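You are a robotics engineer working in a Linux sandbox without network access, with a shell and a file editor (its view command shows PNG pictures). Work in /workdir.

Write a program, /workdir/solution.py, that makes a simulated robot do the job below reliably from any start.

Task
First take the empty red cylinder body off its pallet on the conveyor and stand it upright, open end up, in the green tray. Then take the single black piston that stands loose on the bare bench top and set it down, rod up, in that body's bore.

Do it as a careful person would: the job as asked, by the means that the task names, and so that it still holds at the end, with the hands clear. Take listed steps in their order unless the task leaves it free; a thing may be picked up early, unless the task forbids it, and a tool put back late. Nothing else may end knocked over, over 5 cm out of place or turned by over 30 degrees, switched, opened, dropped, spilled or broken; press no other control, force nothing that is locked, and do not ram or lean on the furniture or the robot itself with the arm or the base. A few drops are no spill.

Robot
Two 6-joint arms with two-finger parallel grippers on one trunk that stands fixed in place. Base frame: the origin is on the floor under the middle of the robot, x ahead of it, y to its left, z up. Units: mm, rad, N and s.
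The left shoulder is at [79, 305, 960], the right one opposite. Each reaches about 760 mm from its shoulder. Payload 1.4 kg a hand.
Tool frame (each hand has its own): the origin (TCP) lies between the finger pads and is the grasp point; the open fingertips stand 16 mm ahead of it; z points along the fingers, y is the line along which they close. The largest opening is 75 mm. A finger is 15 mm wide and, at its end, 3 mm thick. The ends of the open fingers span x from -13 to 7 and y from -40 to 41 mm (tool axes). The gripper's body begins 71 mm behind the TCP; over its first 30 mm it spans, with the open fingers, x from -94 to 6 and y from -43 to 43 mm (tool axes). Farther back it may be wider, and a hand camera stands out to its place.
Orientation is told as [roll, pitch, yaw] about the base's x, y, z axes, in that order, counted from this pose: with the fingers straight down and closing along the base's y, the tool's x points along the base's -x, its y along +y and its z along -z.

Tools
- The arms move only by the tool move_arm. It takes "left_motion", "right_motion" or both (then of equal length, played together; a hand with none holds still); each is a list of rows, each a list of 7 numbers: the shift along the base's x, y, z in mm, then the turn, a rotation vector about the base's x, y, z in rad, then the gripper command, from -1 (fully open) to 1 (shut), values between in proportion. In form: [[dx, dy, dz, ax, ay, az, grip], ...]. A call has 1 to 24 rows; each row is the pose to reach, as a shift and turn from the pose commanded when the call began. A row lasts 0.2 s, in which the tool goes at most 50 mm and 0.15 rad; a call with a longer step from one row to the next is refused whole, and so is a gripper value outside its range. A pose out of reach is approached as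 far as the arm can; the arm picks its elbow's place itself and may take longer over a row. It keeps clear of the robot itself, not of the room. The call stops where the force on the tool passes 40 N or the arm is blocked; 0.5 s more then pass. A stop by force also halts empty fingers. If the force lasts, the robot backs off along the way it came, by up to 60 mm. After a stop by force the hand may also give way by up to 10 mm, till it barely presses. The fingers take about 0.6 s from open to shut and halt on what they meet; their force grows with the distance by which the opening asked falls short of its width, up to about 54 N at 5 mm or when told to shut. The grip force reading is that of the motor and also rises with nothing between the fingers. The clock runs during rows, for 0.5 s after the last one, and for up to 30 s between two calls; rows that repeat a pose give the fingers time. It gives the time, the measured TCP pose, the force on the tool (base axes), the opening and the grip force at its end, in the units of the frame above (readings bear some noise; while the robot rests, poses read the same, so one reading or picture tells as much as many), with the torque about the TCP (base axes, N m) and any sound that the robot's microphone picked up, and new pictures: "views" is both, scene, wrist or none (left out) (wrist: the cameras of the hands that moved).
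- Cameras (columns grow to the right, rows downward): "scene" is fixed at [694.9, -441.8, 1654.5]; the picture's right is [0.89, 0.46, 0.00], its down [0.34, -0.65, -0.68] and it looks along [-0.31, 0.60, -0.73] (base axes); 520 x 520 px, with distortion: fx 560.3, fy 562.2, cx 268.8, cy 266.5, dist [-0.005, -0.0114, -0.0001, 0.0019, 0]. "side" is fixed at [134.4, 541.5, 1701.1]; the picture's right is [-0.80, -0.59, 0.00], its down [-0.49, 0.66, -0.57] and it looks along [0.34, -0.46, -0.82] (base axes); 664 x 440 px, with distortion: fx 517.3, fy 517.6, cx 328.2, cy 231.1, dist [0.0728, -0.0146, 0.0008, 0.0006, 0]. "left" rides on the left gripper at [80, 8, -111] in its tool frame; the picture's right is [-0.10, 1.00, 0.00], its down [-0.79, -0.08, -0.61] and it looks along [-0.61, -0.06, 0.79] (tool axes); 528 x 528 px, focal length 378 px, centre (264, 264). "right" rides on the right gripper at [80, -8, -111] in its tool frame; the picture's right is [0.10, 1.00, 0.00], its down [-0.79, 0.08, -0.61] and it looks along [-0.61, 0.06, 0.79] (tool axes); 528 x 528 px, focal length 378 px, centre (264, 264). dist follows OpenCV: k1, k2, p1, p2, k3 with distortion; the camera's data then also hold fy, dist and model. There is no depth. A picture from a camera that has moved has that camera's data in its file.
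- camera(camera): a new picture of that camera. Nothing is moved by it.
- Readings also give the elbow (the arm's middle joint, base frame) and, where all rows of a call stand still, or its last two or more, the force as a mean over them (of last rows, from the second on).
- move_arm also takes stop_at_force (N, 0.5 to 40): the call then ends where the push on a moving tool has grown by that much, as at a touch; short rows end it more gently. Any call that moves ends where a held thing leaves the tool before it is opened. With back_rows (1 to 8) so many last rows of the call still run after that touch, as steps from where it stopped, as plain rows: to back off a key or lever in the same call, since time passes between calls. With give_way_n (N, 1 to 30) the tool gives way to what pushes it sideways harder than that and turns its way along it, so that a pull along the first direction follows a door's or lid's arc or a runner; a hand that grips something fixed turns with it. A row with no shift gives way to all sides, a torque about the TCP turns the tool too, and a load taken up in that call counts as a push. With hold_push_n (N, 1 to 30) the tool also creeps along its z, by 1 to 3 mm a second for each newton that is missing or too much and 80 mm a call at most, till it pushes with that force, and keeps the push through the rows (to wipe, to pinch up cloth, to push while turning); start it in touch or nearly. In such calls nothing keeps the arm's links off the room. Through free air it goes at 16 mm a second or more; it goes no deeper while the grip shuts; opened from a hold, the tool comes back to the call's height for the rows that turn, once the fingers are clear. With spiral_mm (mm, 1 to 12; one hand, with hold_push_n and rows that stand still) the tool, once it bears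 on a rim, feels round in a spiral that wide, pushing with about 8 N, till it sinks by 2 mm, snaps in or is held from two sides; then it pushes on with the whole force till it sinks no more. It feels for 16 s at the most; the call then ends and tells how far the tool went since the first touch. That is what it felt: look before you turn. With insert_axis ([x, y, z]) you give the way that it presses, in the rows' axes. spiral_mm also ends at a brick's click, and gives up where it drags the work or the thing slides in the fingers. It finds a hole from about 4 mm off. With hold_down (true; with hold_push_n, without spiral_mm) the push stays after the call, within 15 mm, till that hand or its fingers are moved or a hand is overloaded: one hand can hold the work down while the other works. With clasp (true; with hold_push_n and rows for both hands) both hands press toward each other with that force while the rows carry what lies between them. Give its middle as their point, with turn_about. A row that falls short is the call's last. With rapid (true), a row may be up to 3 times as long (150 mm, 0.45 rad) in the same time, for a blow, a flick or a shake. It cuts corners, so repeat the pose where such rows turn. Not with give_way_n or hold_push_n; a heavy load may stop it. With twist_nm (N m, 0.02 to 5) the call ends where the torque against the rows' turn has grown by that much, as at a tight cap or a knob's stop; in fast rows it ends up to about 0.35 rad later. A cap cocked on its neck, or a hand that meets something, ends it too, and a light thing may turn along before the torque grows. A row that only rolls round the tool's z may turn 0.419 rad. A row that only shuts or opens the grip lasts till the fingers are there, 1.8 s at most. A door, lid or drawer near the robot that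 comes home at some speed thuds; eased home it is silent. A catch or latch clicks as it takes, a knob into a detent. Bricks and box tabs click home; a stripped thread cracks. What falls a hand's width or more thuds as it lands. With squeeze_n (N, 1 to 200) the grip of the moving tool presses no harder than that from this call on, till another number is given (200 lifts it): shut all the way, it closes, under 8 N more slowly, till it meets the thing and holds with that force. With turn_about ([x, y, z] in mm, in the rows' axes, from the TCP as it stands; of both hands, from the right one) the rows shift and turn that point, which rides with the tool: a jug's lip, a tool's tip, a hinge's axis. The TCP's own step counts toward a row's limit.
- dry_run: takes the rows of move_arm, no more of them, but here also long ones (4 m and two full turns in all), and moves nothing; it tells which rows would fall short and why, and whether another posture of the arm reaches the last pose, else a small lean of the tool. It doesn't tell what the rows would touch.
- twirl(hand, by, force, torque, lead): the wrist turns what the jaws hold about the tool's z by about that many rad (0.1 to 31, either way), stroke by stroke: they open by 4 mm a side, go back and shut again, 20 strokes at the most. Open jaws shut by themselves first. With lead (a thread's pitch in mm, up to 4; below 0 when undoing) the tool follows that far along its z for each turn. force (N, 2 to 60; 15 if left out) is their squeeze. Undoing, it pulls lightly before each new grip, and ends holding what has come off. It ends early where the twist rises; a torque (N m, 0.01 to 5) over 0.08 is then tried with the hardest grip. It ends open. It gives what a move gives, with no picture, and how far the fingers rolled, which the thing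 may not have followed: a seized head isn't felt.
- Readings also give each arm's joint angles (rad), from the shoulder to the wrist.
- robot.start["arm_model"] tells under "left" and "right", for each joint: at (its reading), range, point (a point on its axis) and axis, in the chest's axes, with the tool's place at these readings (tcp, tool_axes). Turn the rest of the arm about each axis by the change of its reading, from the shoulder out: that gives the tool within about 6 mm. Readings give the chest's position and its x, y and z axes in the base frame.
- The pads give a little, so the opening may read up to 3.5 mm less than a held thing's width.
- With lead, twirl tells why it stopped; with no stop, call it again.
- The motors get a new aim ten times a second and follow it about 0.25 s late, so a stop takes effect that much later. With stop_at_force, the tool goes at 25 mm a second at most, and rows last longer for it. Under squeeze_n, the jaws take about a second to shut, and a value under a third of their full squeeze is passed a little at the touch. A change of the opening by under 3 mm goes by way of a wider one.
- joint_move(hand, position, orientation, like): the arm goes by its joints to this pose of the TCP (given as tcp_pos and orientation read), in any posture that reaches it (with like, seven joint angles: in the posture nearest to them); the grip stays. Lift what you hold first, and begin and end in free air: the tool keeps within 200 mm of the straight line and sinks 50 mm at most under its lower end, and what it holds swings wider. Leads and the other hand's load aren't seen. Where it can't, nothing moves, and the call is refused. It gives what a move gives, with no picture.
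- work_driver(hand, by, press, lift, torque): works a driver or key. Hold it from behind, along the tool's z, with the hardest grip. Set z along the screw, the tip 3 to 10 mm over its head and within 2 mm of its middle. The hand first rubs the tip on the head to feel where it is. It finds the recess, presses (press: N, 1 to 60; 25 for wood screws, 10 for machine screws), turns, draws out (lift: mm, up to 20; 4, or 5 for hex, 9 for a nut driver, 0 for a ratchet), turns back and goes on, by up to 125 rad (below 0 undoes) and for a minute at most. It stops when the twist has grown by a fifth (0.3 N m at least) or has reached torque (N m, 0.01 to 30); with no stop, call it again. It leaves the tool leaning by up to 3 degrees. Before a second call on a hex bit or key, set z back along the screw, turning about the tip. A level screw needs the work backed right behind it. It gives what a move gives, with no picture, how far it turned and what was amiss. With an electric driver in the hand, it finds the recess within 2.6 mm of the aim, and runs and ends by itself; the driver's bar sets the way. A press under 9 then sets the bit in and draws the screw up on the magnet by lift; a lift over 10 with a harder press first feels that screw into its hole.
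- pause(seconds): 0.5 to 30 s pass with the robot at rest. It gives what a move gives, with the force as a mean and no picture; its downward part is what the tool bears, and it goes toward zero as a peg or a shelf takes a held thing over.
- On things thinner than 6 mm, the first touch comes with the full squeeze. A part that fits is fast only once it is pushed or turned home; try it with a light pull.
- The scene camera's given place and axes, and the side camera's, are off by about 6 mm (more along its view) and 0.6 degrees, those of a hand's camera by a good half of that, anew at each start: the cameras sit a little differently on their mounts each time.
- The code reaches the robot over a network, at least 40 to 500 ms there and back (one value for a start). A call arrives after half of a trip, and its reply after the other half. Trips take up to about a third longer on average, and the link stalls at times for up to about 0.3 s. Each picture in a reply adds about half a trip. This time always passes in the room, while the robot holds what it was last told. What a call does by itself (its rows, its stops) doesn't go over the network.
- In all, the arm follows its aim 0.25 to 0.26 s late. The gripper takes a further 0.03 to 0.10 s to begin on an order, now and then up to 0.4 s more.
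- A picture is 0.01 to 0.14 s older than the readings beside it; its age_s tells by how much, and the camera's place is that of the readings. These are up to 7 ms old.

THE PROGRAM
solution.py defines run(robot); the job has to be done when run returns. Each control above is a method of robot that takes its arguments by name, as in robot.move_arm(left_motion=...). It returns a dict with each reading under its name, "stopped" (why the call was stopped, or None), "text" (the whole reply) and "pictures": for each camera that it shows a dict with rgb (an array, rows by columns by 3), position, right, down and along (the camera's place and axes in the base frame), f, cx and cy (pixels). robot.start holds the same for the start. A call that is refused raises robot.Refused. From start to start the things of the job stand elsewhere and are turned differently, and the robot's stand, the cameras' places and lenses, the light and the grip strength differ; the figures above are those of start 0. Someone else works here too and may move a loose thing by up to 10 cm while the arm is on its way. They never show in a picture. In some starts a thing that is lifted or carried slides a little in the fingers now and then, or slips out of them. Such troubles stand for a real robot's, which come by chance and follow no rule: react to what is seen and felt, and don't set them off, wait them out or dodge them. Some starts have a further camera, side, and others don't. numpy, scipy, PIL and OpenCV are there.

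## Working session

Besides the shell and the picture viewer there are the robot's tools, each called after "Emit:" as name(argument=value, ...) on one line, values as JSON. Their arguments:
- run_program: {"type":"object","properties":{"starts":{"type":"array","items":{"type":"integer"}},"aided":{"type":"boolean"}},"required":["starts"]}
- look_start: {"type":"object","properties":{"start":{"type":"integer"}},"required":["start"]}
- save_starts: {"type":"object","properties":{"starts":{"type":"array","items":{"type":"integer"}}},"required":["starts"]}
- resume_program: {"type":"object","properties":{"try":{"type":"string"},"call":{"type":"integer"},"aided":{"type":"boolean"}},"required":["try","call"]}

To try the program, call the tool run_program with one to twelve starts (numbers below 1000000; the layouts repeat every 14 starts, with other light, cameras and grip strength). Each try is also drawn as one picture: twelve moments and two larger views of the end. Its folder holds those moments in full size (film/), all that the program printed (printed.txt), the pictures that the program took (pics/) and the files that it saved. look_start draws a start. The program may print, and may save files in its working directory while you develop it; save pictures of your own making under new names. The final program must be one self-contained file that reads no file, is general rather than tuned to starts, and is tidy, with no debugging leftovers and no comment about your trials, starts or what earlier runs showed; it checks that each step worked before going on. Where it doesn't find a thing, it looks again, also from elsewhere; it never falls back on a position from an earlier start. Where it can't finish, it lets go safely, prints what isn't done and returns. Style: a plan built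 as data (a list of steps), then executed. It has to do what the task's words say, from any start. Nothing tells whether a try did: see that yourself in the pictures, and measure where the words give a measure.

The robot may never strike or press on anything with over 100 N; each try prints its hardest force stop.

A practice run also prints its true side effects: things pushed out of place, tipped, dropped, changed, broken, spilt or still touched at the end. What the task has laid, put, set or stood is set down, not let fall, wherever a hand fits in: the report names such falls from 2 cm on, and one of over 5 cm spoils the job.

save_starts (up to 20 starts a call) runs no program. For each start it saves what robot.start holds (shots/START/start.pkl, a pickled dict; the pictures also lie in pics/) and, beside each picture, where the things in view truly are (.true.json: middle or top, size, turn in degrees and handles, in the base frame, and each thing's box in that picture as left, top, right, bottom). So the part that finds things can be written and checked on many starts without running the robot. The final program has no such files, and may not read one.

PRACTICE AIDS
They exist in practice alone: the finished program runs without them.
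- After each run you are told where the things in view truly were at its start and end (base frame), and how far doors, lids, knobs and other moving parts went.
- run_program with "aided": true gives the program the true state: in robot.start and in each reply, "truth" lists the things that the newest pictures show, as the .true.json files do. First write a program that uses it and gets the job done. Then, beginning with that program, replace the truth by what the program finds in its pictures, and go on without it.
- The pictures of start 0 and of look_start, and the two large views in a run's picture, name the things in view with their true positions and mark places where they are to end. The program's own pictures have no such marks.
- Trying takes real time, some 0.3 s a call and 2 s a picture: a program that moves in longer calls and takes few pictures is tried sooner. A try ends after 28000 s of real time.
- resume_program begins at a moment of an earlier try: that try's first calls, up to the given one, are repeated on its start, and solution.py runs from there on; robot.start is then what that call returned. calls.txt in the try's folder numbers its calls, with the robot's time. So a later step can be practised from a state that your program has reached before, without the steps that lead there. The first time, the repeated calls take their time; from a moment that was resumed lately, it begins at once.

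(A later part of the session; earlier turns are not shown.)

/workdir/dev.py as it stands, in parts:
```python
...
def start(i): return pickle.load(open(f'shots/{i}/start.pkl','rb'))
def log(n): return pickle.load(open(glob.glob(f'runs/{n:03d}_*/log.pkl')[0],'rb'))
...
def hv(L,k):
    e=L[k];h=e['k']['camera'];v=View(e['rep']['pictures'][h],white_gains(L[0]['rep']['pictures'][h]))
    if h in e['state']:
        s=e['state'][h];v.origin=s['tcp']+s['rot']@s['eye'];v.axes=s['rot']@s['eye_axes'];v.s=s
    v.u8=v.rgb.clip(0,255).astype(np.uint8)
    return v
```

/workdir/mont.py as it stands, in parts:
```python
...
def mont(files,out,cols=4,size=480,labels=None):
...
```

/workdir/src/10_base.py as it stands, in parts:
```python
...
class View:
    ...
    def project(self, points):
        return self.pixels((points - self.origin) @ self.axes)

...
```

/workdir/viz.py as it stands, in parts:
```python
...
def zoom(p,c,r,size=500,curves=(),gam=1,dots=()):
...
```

```bash
cd /workdir && cat src/20_shapes.py
```

```text
# The shapes of the parts, in mm.
BODY_RADIUS, BODY_HEIGHT, BODY_WALL = 20.0, 25.0, 3.0
RIM_RADIUS, TUBE_RADIUS, TUBE_HEIGHT, BORE_FLOOR = 19.5, 11.1, 22.0, 3.0
HEAD_RADIUS, HEAD_HEIGHT, ROD_RADIUS, PISTON_HEIGHT = 9.3, 3.2, 3.8, 22.6
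TRAY_HALF, TRAY_HEIGHT, TRAY_FLOOR, TRAY_CORNER, TRAY_TAPER = np.array([60.0, 55.0]), 25.0, 3.0, 7.0, 3.0
FINGER_OUTLINE = np.array([[6.3, 14.7, -30.0], [6.3, 7.4, -12.7], [6.3, 2.6, 14.2],
                           [6.3, 0.0, 14.05], [-6.1, 0.0, 14.5], [-32.65, 0.0, -22.0]])

Thing = namedtuple("Thing", "foot axes support")


def leaning(lean, axes=np.eye(3)):
    return axes @ turn([lean[0], lean[1], 0.0])


class Lathe:
    """Outlines of a round thing; angle 0 faces the camera."""

    def __init__(self, view, foot, axes):
        self.view, self.foot, self.axis = view, foot, axes[:, 2]
        self.eye_height = (view.origin - foot) @ self.axis
        toward = view.origin - foot - self.eye_height * self.axis
        self.eye_range = max(length(toward), 1e-6)
        self.front = toward / self.eye_range
        self.side = np.cross(self.axis, self.front)

    def limb(self, radius):
        return np.arccos(min(radius / self.eye_range, 0.95))

    def points(self, radius, height, angle):
        height, angle = (np.asarray(a, float)[..., None] for a in (height, angle))
        return self.foot + height * self.axis + radius * (np.cos(angle) * self.front + np.sin(angle) * self.side)

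    def pixels(self, radius, height, angle):
        return self.view.project(self.points(radius, height, angle))

    def near_arc(self, radius, height, count):
        return self.pixels(radius, height, np.linspace(-0.95, 0.95, count) * self.limb(radius))

    def far_arc(self, radius, height, count):
        return self.pixels(radius, height, np.pi + np.linspace(-0.95, 0.95, count) * (np.pi - self.limb(radius)))

    def flanks(self, radius, low, high, count):
        heights = np.linspace(low, high, count)
        return [self.pixels(radius, heights, self.limb(radius)), self.pixels(radius, heights[::-1], -self.limb(radius))]

    def hull(self, radius, low, high):
        return hull(self.pixels(radius, np.repeat([low, high], 24), np.arange(48) * np.pi / 12))


def hull(pixels):
    return cv2.convexHull(np.asarray(pixels, np.float32))[:, 0].astype(float)


def outside(polygons, pixels):
    """How far each pixel lies outside the nearest of some convex polygons."""
    nearest = np.full(pixels.shape[:-1], np.inf)
    for polygon in polygons:
        normal = unit(np.roll(polygon, -1, axis=0) - polygon)[:, ::-1] * [1, -1]
        nearest = np.minimum(nearest, np.max(pixels @ normal.T - np.sum(polygon * normal, axis=1), axis=-1))
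    return nearest


def smooth(image):
    return cv2.GaussianBlur(image, (0, 0), 0.7)


def colour_mask(view, channel, ratio):
    rgb = smooth(view.rgb)
    rest = np.delete(rgb, channel, axis=2).max(axis=2)
    return rgb[..., channel] > ratio * rest + 6


def blobs(mask, least):
    """The pixels (column, row) of each connected patch, the largest first."""
    labels, _ = ndimage.label(mask)
    found = [np.argwhere(labels[box] == k + 1)[:, ::-1] + [box[1].start, box[0].start]
             for k, box in enumerate(ndimage.find_objects(labels))]
    return sorted((pixels.astype(float) for pixels in found if len(pixels) >= least), key=len, reverse=True)


def width_range(view, pixels, width):
    """The middle of an upright round thing of this width that covers these pixels."""
    rays = view.ray(hull(pixels))
    across = unit(np.cross(rays.mean(axis=0), UP))
    rising = unit(np.cross(across, rays.mean(axis=0)))
    middle = unit(rays.mean(axis=0))
    middle = unit(middle + sum(way * ((rays @ way).max() + (rays @ way).min()) / 2 for way in (across, rising)))
    return view.origin + middle * width / (np.ptp(rays @ across) + 0.5 / view.focal[0])


def fit_body(view, foot, axes, reaches, lean=0.05, hidden=(), foot_shows=True):
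    not_red = smooth(view.rgb[..., 1] - view.rgb[..., 0])
    bright = smooth(view.grey)
    dark = -bright
    ring = np.linspace(0, 2 * np.pi, 48, endpoint=False)

    def outline(x):
        body = Lathe(view, x[:3], leaning(x[3:], axes))
        far, near = body.far_arc(BODY_RADIUS, BODY_HEIGHT, 30), body.near_arc(RIM_RADIUS, BODY_HEIGHT, 24)
        tube = body.pixels(TUBE_RADIUS, TUBE_HEIGHT, ring)
        from_above = body.eye_height - BODY_HEIGHT > 0.2 * body.eye_range
        mouth = body.hull(BODY_RADIUS - BODY_WALL - 1.5, BODY_HEIGHT, BODY_HEIGHT)
        curves = [Curve(far, not_red, body.eye_height > BODY_HEIGHT),
                  Curve(near, dark if from_above else not_red, from_above or body.eye_height <= BODY_HEIGHT),
                  Curve(body.near_arc(BODY_RADIUS, 0.0, 24), not_red, foot_shows),
                  Curve(tube, bright, from_above & (outside([mouth], tube) < 0),
                        max(1.3, view.focal[0] / length(x[:3] - view.origin)))]
        curves += [Curve(flank, not_red) for flank in body.flanks(BODY_RADIUS, 8.0, BODY_HEIGHT - 1, 10)]
        return [c._replace(seen=c.seen & (outside(hidden, c.pixels) > 3)) for c in curves]

    fit = fit_outline(outline, np.append(foot, [0, 0]), [30, 30, 30, lean, lean], reaches, least=4.0)
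    return Thing(fit.x[:3], leaning(fit.x[3:], axes), fit.support)


def find_bodies(view, axes=np.eye(3), lean=0.01, hidden=(), foot_shows=False):
    found = []
    for pixels in blobs(colour_mask(view, 0, 1.5), 80)[:6]:
        foot = width_range(view, pixels, 2 * BODY_RADIUS) - axes[:, 2] * 0.55 * BODY_HEIGHT
        size = np.sqrt(len(pixels)) / 25
        found.append(fit_body(view, foot, axes, [3 * size, 2 * size, 2 + size / 2, 2, 2], lean, hidden, foot_shows))
    return sorted(found, key=lambda body: -body.support)


def tray_points(foot, axes):
    angle = (np.arange(24) + 0.5) * np.pi / 12
    way = np.column_stack([np.cos(angle), np.sin(angle)])
    rings = [np.column_stack([np.sign(way) * (TRAY_HALF - TRAY_CORNER - inset) + TRAY_CORNER * way, np.full(24, height)])
             for height, inset in ((TRAY_HEIGHT, 0.0), (0.0, TRAY_TAPER))]
    return foot + np.vstack(rings) @ axes.T


def fit_tray(view, pixels, axes, lean):
    """Match the tray's convex outline to a green patch, which may be partly covered."""
    angle = np.arange(48) * np.pi / 24
    ways = np.stack([np.cos(angle), np.sin(angle)])
    border = hull(pixels)
    area = cv2.contourArea(np.float32(border))
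    extent = (border @ ways).max(axis=0) + 0.4
    slack = np.sqrt(area) / 100

    def misfit(x, covered):
        shape = view.project(tray_points(x[:3], leaning(x[4:], axes) @ turn(UP * x[3])))
        over = ((shape @ ways).max(axis=0) - extent) / slack
        if covered:
            over = np.where(over > 0, np.sqrt(np.log1p(over ** 2)), over)
        return np.append(over, x[4:] / lean)

    foot = view.origin + view.ray(border.mean(axis=0)) * view.focal[0] * np.sqrt(4 * TRAY_HALF.prod() / area)
    fits = []
    for yaw in np.arange(4) * np.pi / 4:
        x = np.append(foot - UP * TRAY_HEIGHT / 2, [yaw, 0, 0])
        for covered in (False, True):
            fit = least_squares(misfit, x, args=(covered,), x_scale=[10, 10, 10, 0.1, 0.1, 0.1], ftol=1e-4, max_nfev=30)
            x = fit.x
        fits.append(fit)
    best = min(fits, key=lambda fit: fit.cost)
    x = best.x
    return Thing(x[:3], leaning(x[4:], axes) @ turn(UP * x[3]), min(len(pixels) / area, 1.0) / (1 + best.cost / 100))


def find_trays(view, axes=np.eye(3), lean=0.005):
    rgb = smooth(view.rgb)
    green = rgb[..., 1] - (rgb[..., 0] + rgb[..., 2]) / 2
    mask = colour_mask(view, 1, 1.05) & (green > 0.45 * cv2.dilate(green, np.ones((7, 7), np.uint8)))
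    patches = blobs(mask, 600)[:4]
    found = [fit_tray(view, pixels, axes, lean) for pixels in patches if len(pixels) > 0.2 * len(patches[0])]
    return sorted(found, key=lambda tray: -tray.support)


def piston_hulls(view, piston):
    lathe = Lathe(view, piston.foot, piston.axes)
    return [lathe.hull(HEAD_RADIUS, 0.0, HEAD_HEIGHT), lathe.hull(ROD_RADIUS, HEAD_HEIGHT, PISTON_HEIGHT)]


def piston_curves(view, foot, axes, image, hidden):
    piston = Lathe(view, foot, axes)
    head, rod = piston_hulls(view, Thing(foot, axes, 0))
    parts = [(piston.near_arc(HEAD_RADIUS, 0.0, 24), []), (piston.far_arc(HEAD_RADIUS, HEAD_HEIGHT, 24), [rod]),
             (piston.far_arc(ROD_RADIUS, PISTON_HEIGHT, 10), [head])]
    parts += [(flank, [head]) for flank in piston.flanks(ROD_RADIUS, HEAD_HEIGHT + 3, PISTON_HEIGHT - 1, 10)]
    return [Curve(pixels, image, (outside(behind, pixels) > 1.5) & (outside(hidden, pixels) > 3))
            for pixels, behind in parts]


def fit_piston(view, foot, axes, reaches, rise, lean, hidden=()):
    bright = smooth(view.rgb[..., :2]).max(axis=2)
    fit = fit_outline(lambda x: piston_curves(view, x[:3], leaning(x[3:], axes), bright, hidden),
                      np.append(foot, [0, 0]), [30, 30, rise, lean, lean], reaches)
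    return Thing(fit.x[:3], leaning(fit.x[3:], axes), fit.support)


def piston_likeness(view, piston, hidden=()):
    """How well the picture agrees with this dark piston alone on a plain light ground."""
    shape = piston_hulls(view, piston)
    scale = view.focal[0] / length(piston.foot - view.origin)
    steps = np.linspace(-20, 20, 33) * scale
    grid = view.project(piston.foot + 8 * piston.axes[:, 2]) + np.stack(np.meshgrid(steps, steps), -1).reshape(-1, 2)
    grid = grid[view.shows(grid) & (outside(hidden, grid) > 2) & (outside(shape, grid) < 7 * scale)]
    model, grey = np.clip(outside(shape, grid) / 2 + 0.5, 0, 1), sample(view.grey, grid)
    if np.sum(model < 0.3) < 60 or np.sum(model > 0.7) < 150:
        return 0.0
    if np.median(grey[model < 0.3]) > 0.5 * np.median(grey[model > 0.7]):
        return 0.0
    return float(np.corrcoef(model, grey)[0, 1])


def find_pistons(view, bench, axes=np.eye(3), rise=3.0, lean=0.01, hidden=()):
    """Standing pistons at about the bench's height, the most likely first."""
    span = int(1.3 * 2 * HEAD_RADIUS * view.focal[0] / max(view.origin[2] - bench, 120.0)) * 2 + 1
    grey = smooth(view.grey)
    ground = cv2.morphologyEx(grey, cv2.MORPH_CLOSE, np.ones((span, span), np.uint8))
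    found = []
    for pixels in blobs(grey < 0.45 * ground, 25):
        middle = width_range(view, pixels, 2 * HEAD_RADIUS)
        level = view.on_level(view.project(middle), bench + 8.0)
        distance = length(level - view.origin)
        area = len(pixels) * (distance / view.focal[0]) ** 2 * (unit(level - view.origin) @ view.axes[:, 2]) ** 3
        if 0.7 < length(middle - view.origin) / distance < 1.45 and 120 < area < 600:
            size = max(np.sqrt(len(pixels)) / 12, 1.0)
            piston = fit_piston(view, level - 8.0 * UP, axes, [3 * size, 2 * size, 1 + size, 2, 2], rise, lean, hidden)
            found.append(piston._replace(support=piston_likeness(view, piston, hidden)))
    return sorted(found, key=lambda piston: -piston.support)
```

```bash
cd /workdir && cat src/30_hand.py src/40_cell.py
```

```text
class Setback(Exception):
    """A step did not work out."""


JOINTS = [0, 1, 3, 4, 5, 6]
ELBOW = 2
FRICTION_LAG = np.array([0.004, 0.011, 0.009, 0.006, 0.005, 0.007])
FULL_GAP = 75.0
MAX_ROWS = 24


class Chain:
    """An arm's kinematics, from the model that the robot gives."""

    def __init__(self, model, chest):
        self.at, self.range, self.points, self.axes = (np.array(model[key], float)[JOINTS]
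                                                       for key in ("at", "range", "point", "axis"))
        self.points = self.points + chest
        self.axes = unit(self.axes)
        self.tcp = np.array(model["tcp"]) + chest
        self.tool = turn(turn_vector(np.array(model["tool_axes"]).T))

    def forward(self, angles):
        rotation, shift, points, axes = np.eye(3), np.zeros(3), [], []
        for point, axis, change in zip(self.points, self.axes, angles - self.at):
            points.append(rotation @ point + shift)
            axes.append(rotation @ axis)
            rotation = rotation @ turn(axis * change)
            shift = points[-1] - rotation @ point
        tcp = rotation @ self.tcp + shift
        return tcp, rotation @ self.tool, np.hstack([np.cross(axes, tcp - np.array(points)), axes]).T

    def inverse(self, tcp, rotation, angles):
        """The joint angles for a pose, or None where it is out of reach."""
        weight = np.array([1, 1, 1, 200, 200, 200.0])
        for _ in range(25):
            now, now_rotation, slope = self.forward(angles)
            miss = np.append(tcp - now, turn_vector(rotation @ now_rotation.T)) * weight
            if length(miss) < 0.01:
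                return angles
            slope = slope * weight[:, None]
            step = np.linalg.solve(slope.T @ slope + 4 * np.eye(6), slope.T @ miss)
            angles = np.clip(angles + step / max(1.0, 2 * np.abs(step).max()), *(self.range + [0.04, -0.04]).T)
            angles[ELBOW] = max(angles[ELBOW], 0.33)
        return None


class Hand:
    """One arm, with what the pictures have taught about its camera, its lean and its friction."""

    def __init__(self, cell, side):
        self.cell, self.side = cell, side
        start = cell.robot.start
        self.chain = Chain(start["arm_model"][side], np.array(start["chest position"], float))
        self.skew, self.skew_doubt = np.zeros(3), np.eye(3) * 0.05 ** 2
        self.lag = {1: FRICTION_LAG.copy(), -1: -FRICTION_LAG}
        self.opening = FULL_GAP
        self.read(start)
        self.aim = self.angles
        self.picture = start["pictures"][side]
        given = View(self.picture, np.ones(3))
        self.eye = (given.origin - self.tcp) @ self.rotation
        self.eye_axes = turn(turn_vector(self.rotation.T @ given.axes))
        self.calibrated = False

    def read(self, reply):
        """Blend the coarse joint readings with the finer tool reading."""
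        angles = np.array(reply[self.side + "_joint angles"], float)[JOINTS]
        read = Rotation.from_euler("xyz", reply[self.side + "_orientation"]).as_matrix() @ FINGERS_DOWN
        tcp, rotation, slope = self.chain.forward(angles)
        weight = np.array([0.008, 0.008, 0.008, 1, 1, 1])
        miss = np.append(reply[self.side + "_tcp_pos"] - tcp, turn_vector(read @ rotation.T)) * weight
        slope = slope * weight[:, None]
        self.angles = angles + np.linalg.solve(slope.T @ slope + np.eye(6), slope.T @ miss)
        self.tcp, self.read_rotation, _ = self.chain.forward(self.angles)
        self.gap = float(reply[self.side + "_finger_gap"])

    @property
    def rotation(self):
        return self.read_rotation @ turn(self.skew)

    def place(self, local):
        return self.tcp + local @ self.rotation.T

    def to_local(self, thing):
        return thing._replace(foot=(thing.foot - self.tcp) @ self.rotation, axes=self.rotation.T @ thing.axes)

    def to_base(self, thing):
        return thing._replace(foot=self.place(thing.foot), axes=self.rotation @ thing.axes)

    def look(self):
        if self.picture is None:
            self.picture = self.cell.robot.camera(camera=self.side)["pictures"][self.side]
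        view = self.cell.view(self.side, self.picture)
        if not self.calibrated and self.gap > 60:
            self.calibrate(view)
        view.origin, view.axes = self.place(self.eye), self.rotation @ self.eye_axes
        return view

    def calibrate(self, view):
        """Find how the camera sits on its mount from the outline of the open fingers."""
        bright = smooth(view.grey)
        edges = []
        for side in (-1, 1):
            corners = (FINGER_OUTLINE + [0, self.gap / 2, 0]) * [1, side, 1]
            edges += [np.linspace(a, b, count + 2)[1:-1][::side]
                      for a, b, count in zip(corners, corners[1:], (14, 14, 3, 5, 20))]
        fit = fit_outline(lambda x: [Curve(view.pixels((edge - self.eye - x[:3]) @ self.eye_axes @ turn(x[3:])), bright)
                                     for edge in edges], np.zeros(6), [3, 3, 3, 0.006, 0.006, 0.006], [30, 25, 15, 8, 4, 2])
        note(self.side, "mount", fit.x, fit.support)  # DEV
        if fit.support > 0.7:
            self.eye, self.eye_axes, self.calibrated = self.eye + fit.x[:3], self.eye_axes @ turn(fit.x[3:]), True

    def level_by(self, thing, doubt):
        """Learn the hand's true lean from a thing that stands level, and give that thing anew."""
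        local, slope = self.to_local(thing), self.rotation[:2]
        gain = self.skew_doubt @ slope.T @ np.linalg.inv(slope @ self.skew_doubt @ slope.T + np.eye(2) * doubt ** 2)
        self.skew = self.skew + gain @ np.cross(thing.axes[:, 2], UP)[:2]
        self.skew_doubt = (np.eye(3) - gain @ slope) @ self.skew_doubt
        note(self.side, "level", np.degrees(thing.axes[:2, 2]), "skew", np.degrees(self.skew), "foot", self.place(local.foot), thing.support)  # DEV
        return self.to_base(local)

    def finger_hulls(self, view):
        corners = np.vstack([FINGER_OUTLINE, [[6.3, 30, -60], [6.3, 0, -60], [-60, 0, -60]]]) + [0, self.gap / 2, 0]
        parts = corners[1:6], corners[[0, 1, 5, 6, 7, 8]]
        return [hull(view.project(self.place(part * [1, side, 1]))) for side in (-1, 1) for part in parts]

    def outward(self, point):
        return unit((point - self.chain.points[0]) * [1, 1, 0])

    def pose(self, point, tilt, local):
        """The pose that brings a point of the tool to a place, with the fingers tilted outward."""
        outward = self.outward(point)
        rotation = turn(UP * np.arctan2(outward[1], outward[0])) @ turn([0, -tilt, 0]) @ FINGERS_DOWN
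        return point - rotation @ local, rotation

    def solve(self, pose, angles):
        return self.chain.inverse(pose[0], pose[1] @ turn(-self.skew), angles)

    def least_tilt(self, point, local, tilt=0.0, bend=0.7):
        """The least tilt, from the given one on, that reaches a place with the elbow bent so far."""
        for tilt in np.arange(tilt, 1.5, 0.02):
            angles = self.solve(self.pose(point, tilt, local), self.chain.at)
            if angles is not None and angles[ELBOW] >= bend and angles[ELBOW + 1] < 1.42:
                return tilt
        raise Setback(f"a place is out of the {self.side} arm's reach")

    def reach(self, point, local, tilt=0.0, bend=0.7):
        return self.pose(point, self.least_tilt(point, local, tilt, bend), local)

    @property
    def tilt(self):
        return float(np.arctan2(-self.rotation[2, 0], -self.rotation[2, 2]))

    def track(self, poses, stride):
        """Joint angles, row by row, along straight lines through the poses."""
        track, tcp, rotation = [self.angles], self.tcp, self.rotation
        for pose in poses:
            shift, swing = pose[0] - tcp, turn_vector(pose[1] @ rotation.T)
            end = self.solve(pose, track[-1])
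            if end is None:
                raise Setback(f"a pose is out of the {self.side} arm's reach")
            count = int(max(length(shift), 330 * length(swing)) / stride) + 1
            for k in range(1, count + 1):
                angles = self.solve((tcp + shift * k / count, turn(swing * k / count) @ rotation), track[-1])
                track.append(track[-1] + (end - track[-1]) / (count + 1 - k) if angles is None else angles)
            tcp, rotation = pose
        return track

    def move(self, *poses, stride=25.0, opening=None, free=True):
        """Go through the poses, each joint led by its friction; free moves refine that lead."""
        self.opening = self.opening if opening is None else opening
        track = self.track(poses, stride)
        lag, way, turning, aims = self.aim - self.angles, np.zeros(6), self.angles, []
        for angles in track[1:]:
            moving = (np.abs(angles - turning) > 0.0006) | (way * (angles - turning) > 0)
            way = np.where(moving, np.sign(angles - turning), way)
            turning = np.where(moving, angles, turning)
            lag = np.select([way > 0, way < 0], [self.lag[1], self.lag[-1]], lag)
            aims.append(angles + lag)
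        self.skew_doubt = self.skew_doubt + np.eye(3) * (0.02 * length(track[-1] - track[0]) + 0.002) ** 2
        self.play(aims + aims[-1:])
        note(self.side, "move", poses[-1][0], "tilt %.0f" % np.degrees(self.tilt), "err", self.tcp - poses[-1][0], np.round(1000 * (self.aim - self.angles)), way, "gap", self.gap)  # DEV
        if free and self.angles[ELBOW] > 0.8:
            for sign in (1, -1):
                felt = np.clip(self.aim - self.angles, (sign - 2) * FRICTION_LAG, (sign + 2) * FRICTION_LAG)
                self.lag[sign] = self.lag[sign] + 0.4 * (way == sign) * (felt - self.lag[sign])

    def grip(self, *openings, **options):
        self.opening = openings[-1]
        self.play([self.aim] * (len(openings) + 1), list(openings) + [self.opening], **options)

    def play(self, aims, openings=None, **options):
        openings = openings or [self.opening] * len(aims)
        rows, last = [], self.aim
        for aim, opening in zip(aims, openings):
            (tcp, rotation, _), (last_tcp, last_rotation, _) = self.chain.forward(aim), self.chain.forward(last)
            count = int(max(length(tcp - last_tcp) / 46, length(turn_vector(rotation @ last_rotation.T)) / 0.14)) + 1
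            rows += [(part, opening) for part in np.linspace(last, aim, count + 1)[1:]]
            last = aim
        for first in range(0, len(rows), MAX_ROWS):
            base_tcp, base_rotation, _ = self.chain.forward(self.aim)
            motion = []
            for aim, opening in rows[first:first + MAX_ROWS]:
                tcp, rotation, _ = self.chain.forward(aim)
                motion.append([*map(float, tcp - base_tcp), *map(float, turn_vector(rotation @ base_rotation.T)),
                               float(1 - 2 * opening / FULL_GAP)])
            reply = self.cell.robot.move_arm(**{self.side + "_motion": motion}, **options)
            self.picture, self.aim = None, aim
            self.read(reply)
            if reply["stopped"]:
                self.aim = self.angles
                raise Setback(f"the {self.side} arm stopped: {reply['stopped']}")


class Cell:
    def __init__(self, robot):
        self.robot = robot
        pictures = robot.start["pictures"]
        self.gains = {name: white_gains(picture) for name, picture in pictures.items()}
        self.fixed = [name for name in ("scene", "side") if name in pictures]
        self.left, self.right = Hand(self, "left"), Hand(self, "right")

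    def view(self, name, picture=None):
        picture = picture or self.robot.camera(camera=name)["pictures"][name]
        return View(picture, self.gains[name])
```

```bash
cd /workdir && cat e4b.py e5.py devtail.py dev.py viz.py mont.py
```

```text
PINCH=np.array([0,0,7.])
def move_body(c):
    v=c.view('scene',c.robot.start['pictures']['scene'])
    body=find_bodies(v)[0];tray=find_trays(v)[0];note(body.foot,tray.foot)
    h=c.left;h.look();c.right.look()
    p=h.place(PINCH);p[2]=body.foot[2]+100
    h.move(h.reach(p,PINCH),h.reach(body.foot+UP*85-h.outward(body.foot)*70,PINCH,0.5))
    v=h.look();body=h.level_by(find_bodies(v,lean=0.06,hidden=h.finger_hulls(v))[0],0.01)
    for up,back in((45,25),(17,0),(17,0)):
        tilt=h.least_tilt(body.foot+UP*17,PINCH,0.6,0.55)
        h.move(h.reach(body.foot+UP*up-h.outward(body.foot)*back,PINCH,tilt,0.5),stride=10)
        v=h.look();body=h.level_by(fit_body(v,body.foot,np.eye(3),[16,8,4,2,2],0.03,h.finger_hulls(v),False),0.015)
    h.grip(50,44,0)
    note('gap',h.gap,h.to_local(body).foot)
    held=h.to_local(body)
    p=h.place(PINCH)
    h.move(h.reach(p+UP*12,PINCH,h.tilt,0.36),stride=4)
    h.move(h.reach(p+UP*60-h.outward(p)*40,PINCH,h.tilt,0.5))
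    def inhand(held):
        v=h.look();b=h.to_base(held);b=fit_body(v,b.foot,b.axes,[12,8,4,2,2],0.1,h.finger_hulls(v));held=h.to_local(b);note('held',held.foot,np.degrees(np.arcsin(held.axes[:2,2])),b.support);return held
    held=inhand(held)
    over=tray.foot-h.outward(tray.foot)*70;over[2]=p[2]+60
    h.move(h.reach(over,PINCH,0.45))
    over[2]=tray.foot[2]+125
    h.move(h.reach(over,PINCH,0.4))
    v=h.look();tray=h.level_by(find_trays(v,lean=0.03)[0],0.015);held=inhand(held)
    want=np.arctan2(-held.axes[0,2],-held.axes[2,2]);tilt=min(want,0.8)
    goal=tray.foot+UP*(TRAY_FLOOR+BODY_RADIUS*np.sin(abs(want-tilt)))
    h.move(h.reach(goal+UP*40,held.foot,tilt))
    h.look()
    h.move(h.reach(goal+UP*8,held.foot,tilt),stride=10)
    for d in range(0,30,4):
        h.move(h.reach(goal-UP*d,held.foot,tilt),stride=4,free=False)
        if h.place(held.foot)[2]-goal[2]+d>4: break
    h.look()
    h.grip(38,42,46,56)
    p=h.place(PINCH)
    h.move(h.reach(p+UP*50,PINCH,h.tilt),stride=12)
    v=h.look();body=h.level_by(find_bodies(v,lean=0.06,hidden=h.finger_hulls(v),foot_shows=True)[0],0.01)
    over[2]=1050
    h.move(h.reach(over,PINCH,0.45),h.reach(np.array([330,330,1060.]),PINCH,0.45))
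    return body,tray
TIP=np.array([0,0,10.])
def run(robot):
    c=Cell(robot)
    body,tray=move_body(c)
    h=c.right
    pi=[p for p in find_pistons(c.view('scene'),tray.foot[2]) if length(p.foot-tray.foot)<500][0];note(pi.foot,pi.support)
    tilt=max(h.least_tilt(pi.foot+UP*30,TIP,0.25,0.8),h.least_tilt(body.foot+UP*50,TIP,0.25,0.9))
    h.move(h.reach(pi.foot+UP*80-h.outward(pi.foot)*20,TIP,tilt),opening=36)
    v=h.look();pi=h.level_by(find_pistons(v,pi.foot[2],rise=10,lean=.04,hidden=h.finger_hulls(v))[0],0.02)
    for up in (42,26,19,19):
        h.move(h.reach(pi.foot+UP*up,TIP,tilt),stride=10)
        v=h.look();pi=h.level_by(fit_piston(v,pi.foot,np.eye(3),[12,6,3,2,2],5,0.02,h.finger_hulls(v)),0.02)
    h.grip(20,14,11,9,0)
    held=h.to_local(pi);note('gap',h.gap,held.foot,np.degrees(np.arcsin(held.axes[:2,2])))
    def inhand(held,v):
        b=h.to_base(held);b=fit_piston(v,b.foot,b.axes,[8,4,2,2],2,0.03,h.finger_hulls(v));held=h.to_local(b);note('held',held.foot,np.degrees(np.arcsin(held.axes[:2,2])),b.support);return held
    h.look()
    h.move(h.reach(h.place(TIP)+UP*55,TIP,tilt))
    held=inhand(held,h.look())
    h.move(h.reach(body.foot+UP*55,held.foot,tilt))
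    v=h.look();body=h.level_by(find_bodies(v,lean=0.03,hidden=h.finger_hulls(v)+piston_hulls(v,h.to_base(held)),foot_shows=True)[0],0.01)
    for off in ((0,0),(0,0),(0,0),(1,0),(-1,0),(0,1),(0,-1.5),(2,0)):
        o=h.outward(body.foot);A=np.array([o,np.cross(UP,o),UP]).T
        for up in (16,7,2.5,-2,-7):
            h.move(h.reach(body.foot+UP*(TUBE_HEIGHT+up)+A[:,:2]@off,held.foot,tilt),stride=4,free=up>0)
            v=h.look()
            if up==-7: inhand(held,v)
            body=fit_body(v,body.foot,np.eye(3),[8,4,2,2],0.01,h.finger_hulls(v)+piston_hulls(v,h.to_base(held)))
            note('REL',off,up,(h.place(held.foot)-body.foot-body.axes[:,2]*TUBE_HEIGHT)@A,'body',body.foot@A,body.support)
    h.move(h.reach(body.foot+UP*55,held.foot,tilt))

import pickle
np.set_printoptions(precision=1, suppress=True, linewidth=200)
LOG=[]
NOTES=open("notes.txt","w",buffering=1)
def note(*a): print(len(LOG)-1,*[round(float(x),2) if isinstance(x,float) else x for x in a],file=NOTES)
class Spy:
    def __init__(s,r): s.r=r;s.start=r.start;s.Refused=r.Refused;LOG.append(dict(rep=r.start));s.cell=None
    def __getattr__(s,n):
        def f(**k):
            rep=getattr(s.r,n)(**k)
            st={h.side:dict(tcp=h.tcp,rot=h.rotation,eye=h.eye,eye_axes=h.eye_axes,gap=h.gap,skew=h.skew) for h in (s.cell.left,s.cell.right)} if s.cell else None
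            LOG.append(dict(name=n,k=k,rep=rep,state=st))
            if rep['stopped']: note('STOP',rep['stopped'])
            for l in rep['text'].split('\n'):
                if 'sound' in l or 'hear' in l: note('SOUND',l)
            return rep
        return f
_init=Cell.__init__
def _i(self,robot): _init(self,robot);robot.cell=self
Cell.__init__=_i
_run=run
def run(robot):
    try: _run(Spy(robot))
    finally: pickle.dump(LOG,open('log.pkl','wb'))
import glob,json,pickle,sys,time
from viz import *
for f in sorted(glob.glob('src/[1-8]*.py')): exec(compile(open(f).read(),f,'exec'))
def start(i): return pickle.load(open(f'shots/{i}/start.pkl','rb'))
def log(n): return pickle.load(open(glob.glob(f'runs/{n:03d}_*/log.pkl')[0],'rb'))
def showfit(v,r,size=500,gam=.8):
    a,b=fit_outline.last[:2]
    return zoom(v.rgb.clip(0,255).astype(np.uint8),(a.max(0)+a.min(0))/2,r,size,dots=[a,b],gam=gam)
def hv(L,k):
    e=L[k];h=e['k']['camera'];v=View(e['rep']['pictures'][h],white_gains(L[0]['rep']['pictures'][h]))
    if h in e['state']:
        s=e['state'][h];v.origin=s['tcp']+s['rot']@s['eye'];v.axes=s['rot']@s['eye_axes'];v.s=s
    v.u8=v.rgb.clip(0,255).astype(np.uint8)
    return v
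from lib0 import *
from mont import mont
def camR(p): return np.array([p['right'],p['down'],p['along']]).T
def proj(p,X):
    c=(np.atleast_2d(X)-p['position'])@camR(p);x=c[:,0]/c[:,2];y=c[:,1]/c[:,2]
    if 'dist' in p:
        k1,k2,p1,p2,k3=p['dist'];r=x*x+y*y;g=1+k1*r+k2*r*r+k3*r**3
        x,y=x*g+2*p1*x*y+p2*(r+2*x*x),y*g+p1*(r+2*y*y)+2*p2*x*y
    return np.c_[p['f']*x+p['cx'],p.get('fy',p['f'])*y+p['cy']]
def circ(c,r,n=60):
    a=np.linspace(0,2*np.pi,n);return np.array(c)+np.c_[r*np.cos(a),r*np.sin(a),0*a]
def zoom(p,c,r,size=500,curves=(),gam=1,dots=()):
    s=size/(2*r);M=np.array([[s,0,-(c[0]-r)*s],[0,s,-(c[1]-r)*s]])
    rgb=p['rgb'] if isinstance(p,dict) else p
    im=cv2.warpAffine(np.ascontiguousarray(rgb[...,::-1]),M,(size,size),flags=cv2.INTER_CUBIC)
    im=(255*(im/255.)**gam).astype(np.uint8)
    for u in curves:
        cv2.polylines(im,[((u*s+M[:,2])*16).astype(np.int32)],False,(0,255,0),1,cv2.LINE_AA,4)
    for k,u in enumerate(dots):
        for x in np.atleast_2d(u):
            if np.isfinite(x).all(): cv2.circle(im,tuple(((x*s+M[:,2])*16).astype(int)),20,[(0,255,255),(255,255,0),(255,0,255)][k%3],-1,cv2.LINE_AA,4)
    return im
import sys,cv2,numpy as np
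def mont(files,out,cols=4,size=480,labels=None):
    ims=[]
    for k,f in enumerate(files):
        im=cv2.imread(f) if isinstance(f,str) else f
        if im is None: continue
        s=size/max(im.shape[:2])
        im=cv2.resize(im,None,fx=s,fy=s,interpolation=cv2.INTER_AREA if s<1 else cv2.INTER_CUBIC)
        c=np.zeros((size,size,3),np.uint8); c[:im.shape[0],:im.shape[1]]=im[:size,:size]
        cv2.putText(c,labels[k] if labels else (f[-28:] if isinstance(f,str) else str(k)),(4,16),0,0.5,(0,255,255),1)
        ims.append(c)
    while len(ims)%cols: ims.append(np.zeros_like(ims[0]))
    cv2.imwrite(out,np.vstack([np.hstack(ims[i:i+cols]) for i in range(0,len(ims),cols)]))
if __name__=='__main__':
    mont(sys.argv[4:],sys.argv[1],int(sys.argv[2]),int(sys.argv[3]))
```

```bash
cd /workdir && ls runs; grep -E "REL|held|gap " runs/008_start2/notes.txt | grep -v move | head -70
```

```text
002_start4
003_start4
004_start2
007_start2
008_start2
9 gap 38.8 [14.  -0.1 21.3]
12 held [11.6 -0.2 19. ] [-49.7   1. ] 0.82
15 held [12.6  0.1 17.4] [-49.8  -0.2] 0.93
38 gap 6.5 [ 3.4  1.1 27.7] [-14.   -0.2]
41 held [ 3.   0.2 27.8] [-13.2  -0.4] 0.94
45 REL (0, 0) 16 [-1.8 -1.2 16.1] body [ 322.6 -292.2  794.2] 0.95
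47 REL (0, 0) 7 [ 0.3 -0.7  6.9] body [ 322.7 -292.4  794.3] 0.95
49 REL (0, 0) 2.5 [ 1.2 -0.1  2.7] body [ 322.7 -292.4  794.6] 0.93
51 REL (0, 0) -2 [ 0.8 -0.3 -0.8] body [ 322.6 -291.8  794.4] 0.93
53 held [ 5.2  0.  25.2] [-14.7   0.4] 0.76
53 REL (0, 0) -7 [ 0.9 -0.3 -0.9] body [ 323.  -291.6  794.2] 0.9
55 REL (0, 0) 16 [-1.8 -0.3 12.8] body [ 322.7 -292.9  794.9] 0.93
57 REL (0, 0) 7 [ 0.3 -0.3  9.9] body [ 322.3 -292.7  794.3] 0.92
59 REL (0, 0) 2.5 [0.5 0.8 2.9] body [ 322.6 -293.   794.5] 0.95
61 REL (0, 0) -2 [-0.9  0.  -0.7] body [ 322.5 -292.9  794.1] 0.93
63 held [ 4.3  0.  25.9] [-13.5   0.2] 0.86
63 REL (0, 0) -7 [-0.8  0.  -0.8] body [ 322.9 -293.6  794. ] 0.91
65 REL (0, 0) 16 [-2.3  0.4 13. ] body [ 324.2 -293.4  794.9] 0.9
67 REL (0, 0) 7 [0.  0.4 8.6] body [ 323.6 -294.   794.3] 0.9
69 REL (0, 0) 2.5 [-1.  -0.2  1.3] body [ 323.6 -292.8  794.4] 0.91
71 REL (0, 0) -2 [-0.6 -0.3 -0.8] body [ 323.9 -293.2  794.5] 0.93
73 held [ 4.1  0.1 26.3] [-13.8  -0.1] 0.83
73 REL (0, 0) -7 [-0.4 -0.3 -0.7] body [ 324.3 -292.9  793.8] 0.94
75 REL (1, 0) 16 [ 0.8 -0.  13.4] body [ 324.6 -292.9  795.3] 0.94
77 REL (1, 0) 7 [ 1.  -0.2  6.7] body [ 324.6 -293.   794.4] 0.94
79 REL (1, 0) 2.5 [ 0.7 -0.1  1.4] body [ 324.5 -292.7  794.8] 0.92
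81 REL (1, 0) -2 [ 1.4 -0.2 -1.4] body [ 324.6 -292.8  794.7] 0.91
83 held [ 2.2  0.5 25.4] [-13.7  -0.1] 0.5
83 REL (1, 0) -7 [ 2.1 -0.1 -5.5] body [ 324.9 -292.6  794.5] 0.89
85 REL (-1, 0) 16 [ 1.8  0.5 14.2] body [ 321.9 -292.9  795.1] 0.95
87 REL (-1, 0) 7 [ 0.6 -0.6  9.8] body [ 322.3 -291.6  794.6] 0.94
89 REL (-1, 0) 2.5 [-1.  -0.4  2.3] body [ 321.6 -291.5  794.7] 0.93
91 REL (-1, 0) -2 [-1.1 -0.2 -0.8] body [ 321.9 -291.4  794.4] 0.91
93 held [ 4.   0.2 26.3] [-13.5  -0.6] 0.89
93 REL (-1, 0) -7 [-1.  -0.2 -0.8] body [ 322.3 -291.4  794.1] 0.93
95 REL (0, 1) 16 [-1.3  1.2 14.5] body [ 321.8 -292.3  795.1] 0.94
97 REL (0, 1) 7 [1.6 1.1 7.8] body [ 321.3 -293.1  794.3] 0.97
99 REL (0, 1) 2.5 [-1.7  2.2  2.1] body [ 321.7 -294.2  794.1] 0.87
101 REL (0, 1) -2 [-1.3  2.1 -0.6] body [ 321.8 -294.4  794. ] 0.88
103 held [ 3.8  0.  26.8] [-14.3   0.4] 0.61
103 REL (0, 1) -7 [-1.4  2.1 -0.5] body [ 322.2 -294.8  793.7] 0.89
105 REL (0, -1.5) 16 [-1.1 -0.2 15.4] body [ 324.  -293.   794.9] 0.95
107 REL (0, -1.5) 7 [ 0.5 -1.7  8.3] body [ 323.7 -293.1  794.4] 0.95
109 REL (0, -1.5) 2.5 [ 0.4 -1.8  3. ] body [ 323.8 -293.   794.5] 0.92
111 REL (0, -1.5) -2 [-0.7 -1.8 -0.5] body [ 324.1 -291.5  794. ] 0.91
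113 held [ 4.2  0.3 26.2] [-14.1   0.1] 0.69
113 REL (0, -1.5) -7 [-0.7 -1.8 -0.4] body [ 324.4 -290.5  793.4] 0.91
115 REL (2, 0) 16 [ 2.6  0.1 14.1] body [ 322.6 -292.3  794.9] 0.96
117 REL (2, 0) 7 [2.9 0.9 7.3] body [ 322.2 -293.4  794.4] 0.96
119 REL (2, 0) 2.5 [0.9 0.1 1.2] body [ 322.5 -293.8  794.6] 0.91
121 REL (2, 0) -2 [ 1.6  0.7 -3.4] body [ 322.6 -294.   794.8] 0.89
123 held [ 5.1 -1.2 24.9] [-13.4   0.4] 0.36
123 REL (2, 0) -7 [ 1.9 -0.2 -6.5] body [ 323.1 -293.9  794.1] 0.87
```

```bash
cd /workdir && cat > a7.py <<'EOF'
from dev import *
L=log(8)
ims=[];lab=[]
for k in (41,43,49,51,53,81,83,121,123):
    e=L[k]
    if e['name']!='camera': print(k,e['name']);continue
    v=hv(L,k)
    c=v.project(v.s['tcp']+v.s['rot']@np.array([3,0,25.]))
    ims.append(zoom(v.u8,c,75,500,gam=0.6));lab.append(str(k))
mont(ims,'v/ins.png',3,500,lab)
EOF
python3 a7.py
```

```text
(no output)
```

View /workdir/v/ins.png

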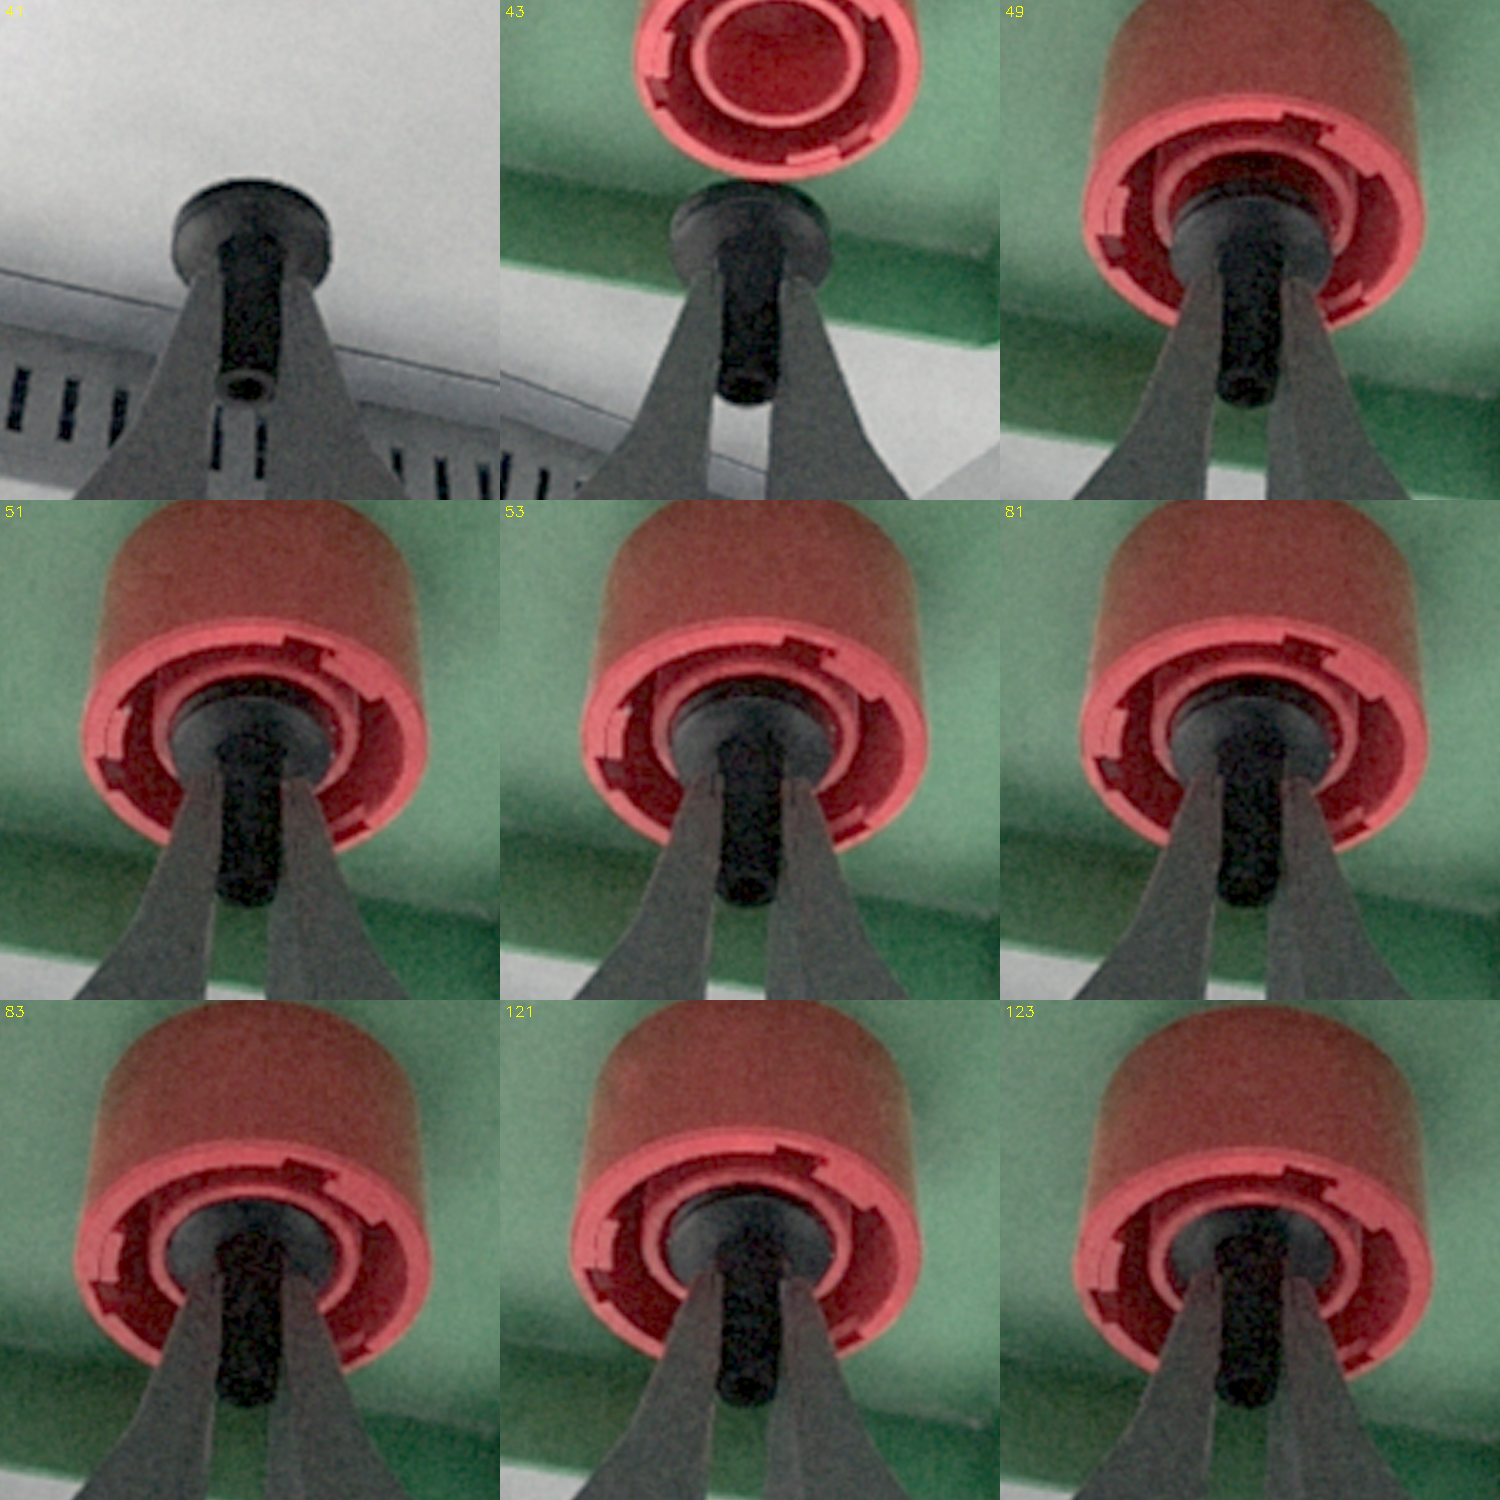

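```bash
cd /workdir && cat > a8.py <<'EOF'
from dev import *
np.set_printoptions(precision=2,suppress=True,linewidth=200)
S=[start(i) for i in range(60)]
for s in ('left','right'):
    P=np.array([x[s+'_tcp_pos'] for x in S]);print(s,P.min(0),P.max(0))
    P=np.array([x[s+'_orientation'] for x in S]);print(s,P.min(0),P.max(0))
    print(np.array(S[0]['arm_model'][s]['range']).T)
print(np.array(S[0]['arm_model']['right']['point']),S[0]['arm_model']['right']['tcp'])
print(np.ptp([x['chest position'] for x in S],axis=0))
for c in ('scene','side'):
    P=np.array([x['pictures'][c]['position'] for x in S]);print(c,P.min(0),P.max(0))
mont([S[i]['pictures'][c]['rgb'][...,::-1].copy() for c in ('scene','side') for i in (0,5,4)],'v/lay.png',3,600)
EOF
python3 a8.py; cat shots/5/pics/*scene.true.json | head -c 2500
```

```text
left [291.9 297.8 884. ] [398.1 409.3 887.1]
left [-0.01 -0.01 -0.01] [0.01 0.01 0.01]
[[-2.58 -1.54  0.    0.03 -1.54  0.03 -2.06]
 [ 3.02  2.06  0.    3.05  1.54  3.11  2.06]]
right [ 393.2 -303.1  874.4] [ 400.5 -297.3  886.3]
right [-0.01 -0.01 -0.  ] [0.01 0.02 0.01]
[[-2.58 -1.54  0.    0.03 -1.54  0.03 -2.06]
 [ 3.02  2.06  0.    3.05  1.54  3.11  2.06]]
[[  60.  -300.   -40.9]
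 [  80.  -300.1    0. ]
 [  80.  -300.1    0. ]
 [ 199.1 -300.5  235.6]
 [ 441.1 -301.4  164.5]
 [ 480.5 -301.6   90.5]
 [ 441.  -301.7   55.2]] [396.8, -302.7, -75.7]
[0.4 0.5 0.4]
scene [-231.1 -643.7 1439.7] [1545.1  819.  1996.4]
side [ -56.3 -917.2 1473.1] [1453.4  751.3 1905.2]
{"time_s": 0.0, "things": [{"name": "wide-bore cylinder body", "centre": [731.0, 68.0, 972.0], "size": [40.0, 40.0, 25.0], "yaw": 10.0, "tilt": 0, "foot_top_z": [959.0, 984.0], "box": [337, 450, 384, 501]}, {"name": "good tray", "top": [398.0, -161.0, 793.0], "size": [112.0, 102.0], "yaw": -18.0}, {"name": "wide piston", "centre": [550.0, -206.0, 801.0], "size": [19.0, 19.0, 23.0], "yaw": 85.0, "tilt": 0, "foot_top_z": [790.0, 813.0], "box": [144, 381, 158, 400]}, {"name": "pallet body bore", "top": [731.0, 68.0, 962.0], "size": [20.0, 20.0], "yaw": -90.0}, {"name": "parts tray", "centre": [398.0, -161.0, 802.0], "size": [120.0, 110.0, 25.0], "yaw": -18.0, "tilt": 0, "foot_top_z": [790.0, 815.0], "box": [155, 267, 260, 355]}, {"name": "fallen cylinder cap", "centre": [766.0, -362.0, 795.0], "size": [40.0, 40.0, 10.0], "yaw": -70.0, "tilt": 180, "foot_top_z": [790.0, 800.0]}, {"name": "workpiece pallet", "centre": [784.0, 100.0, 947.0], "size": [125.0, 171.0, 36.0], "yaw": -90.0, "tilt": 0, "foot_top_z": [929.0, 965.0], "box": [319, 458, 461, 538]}]}
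```

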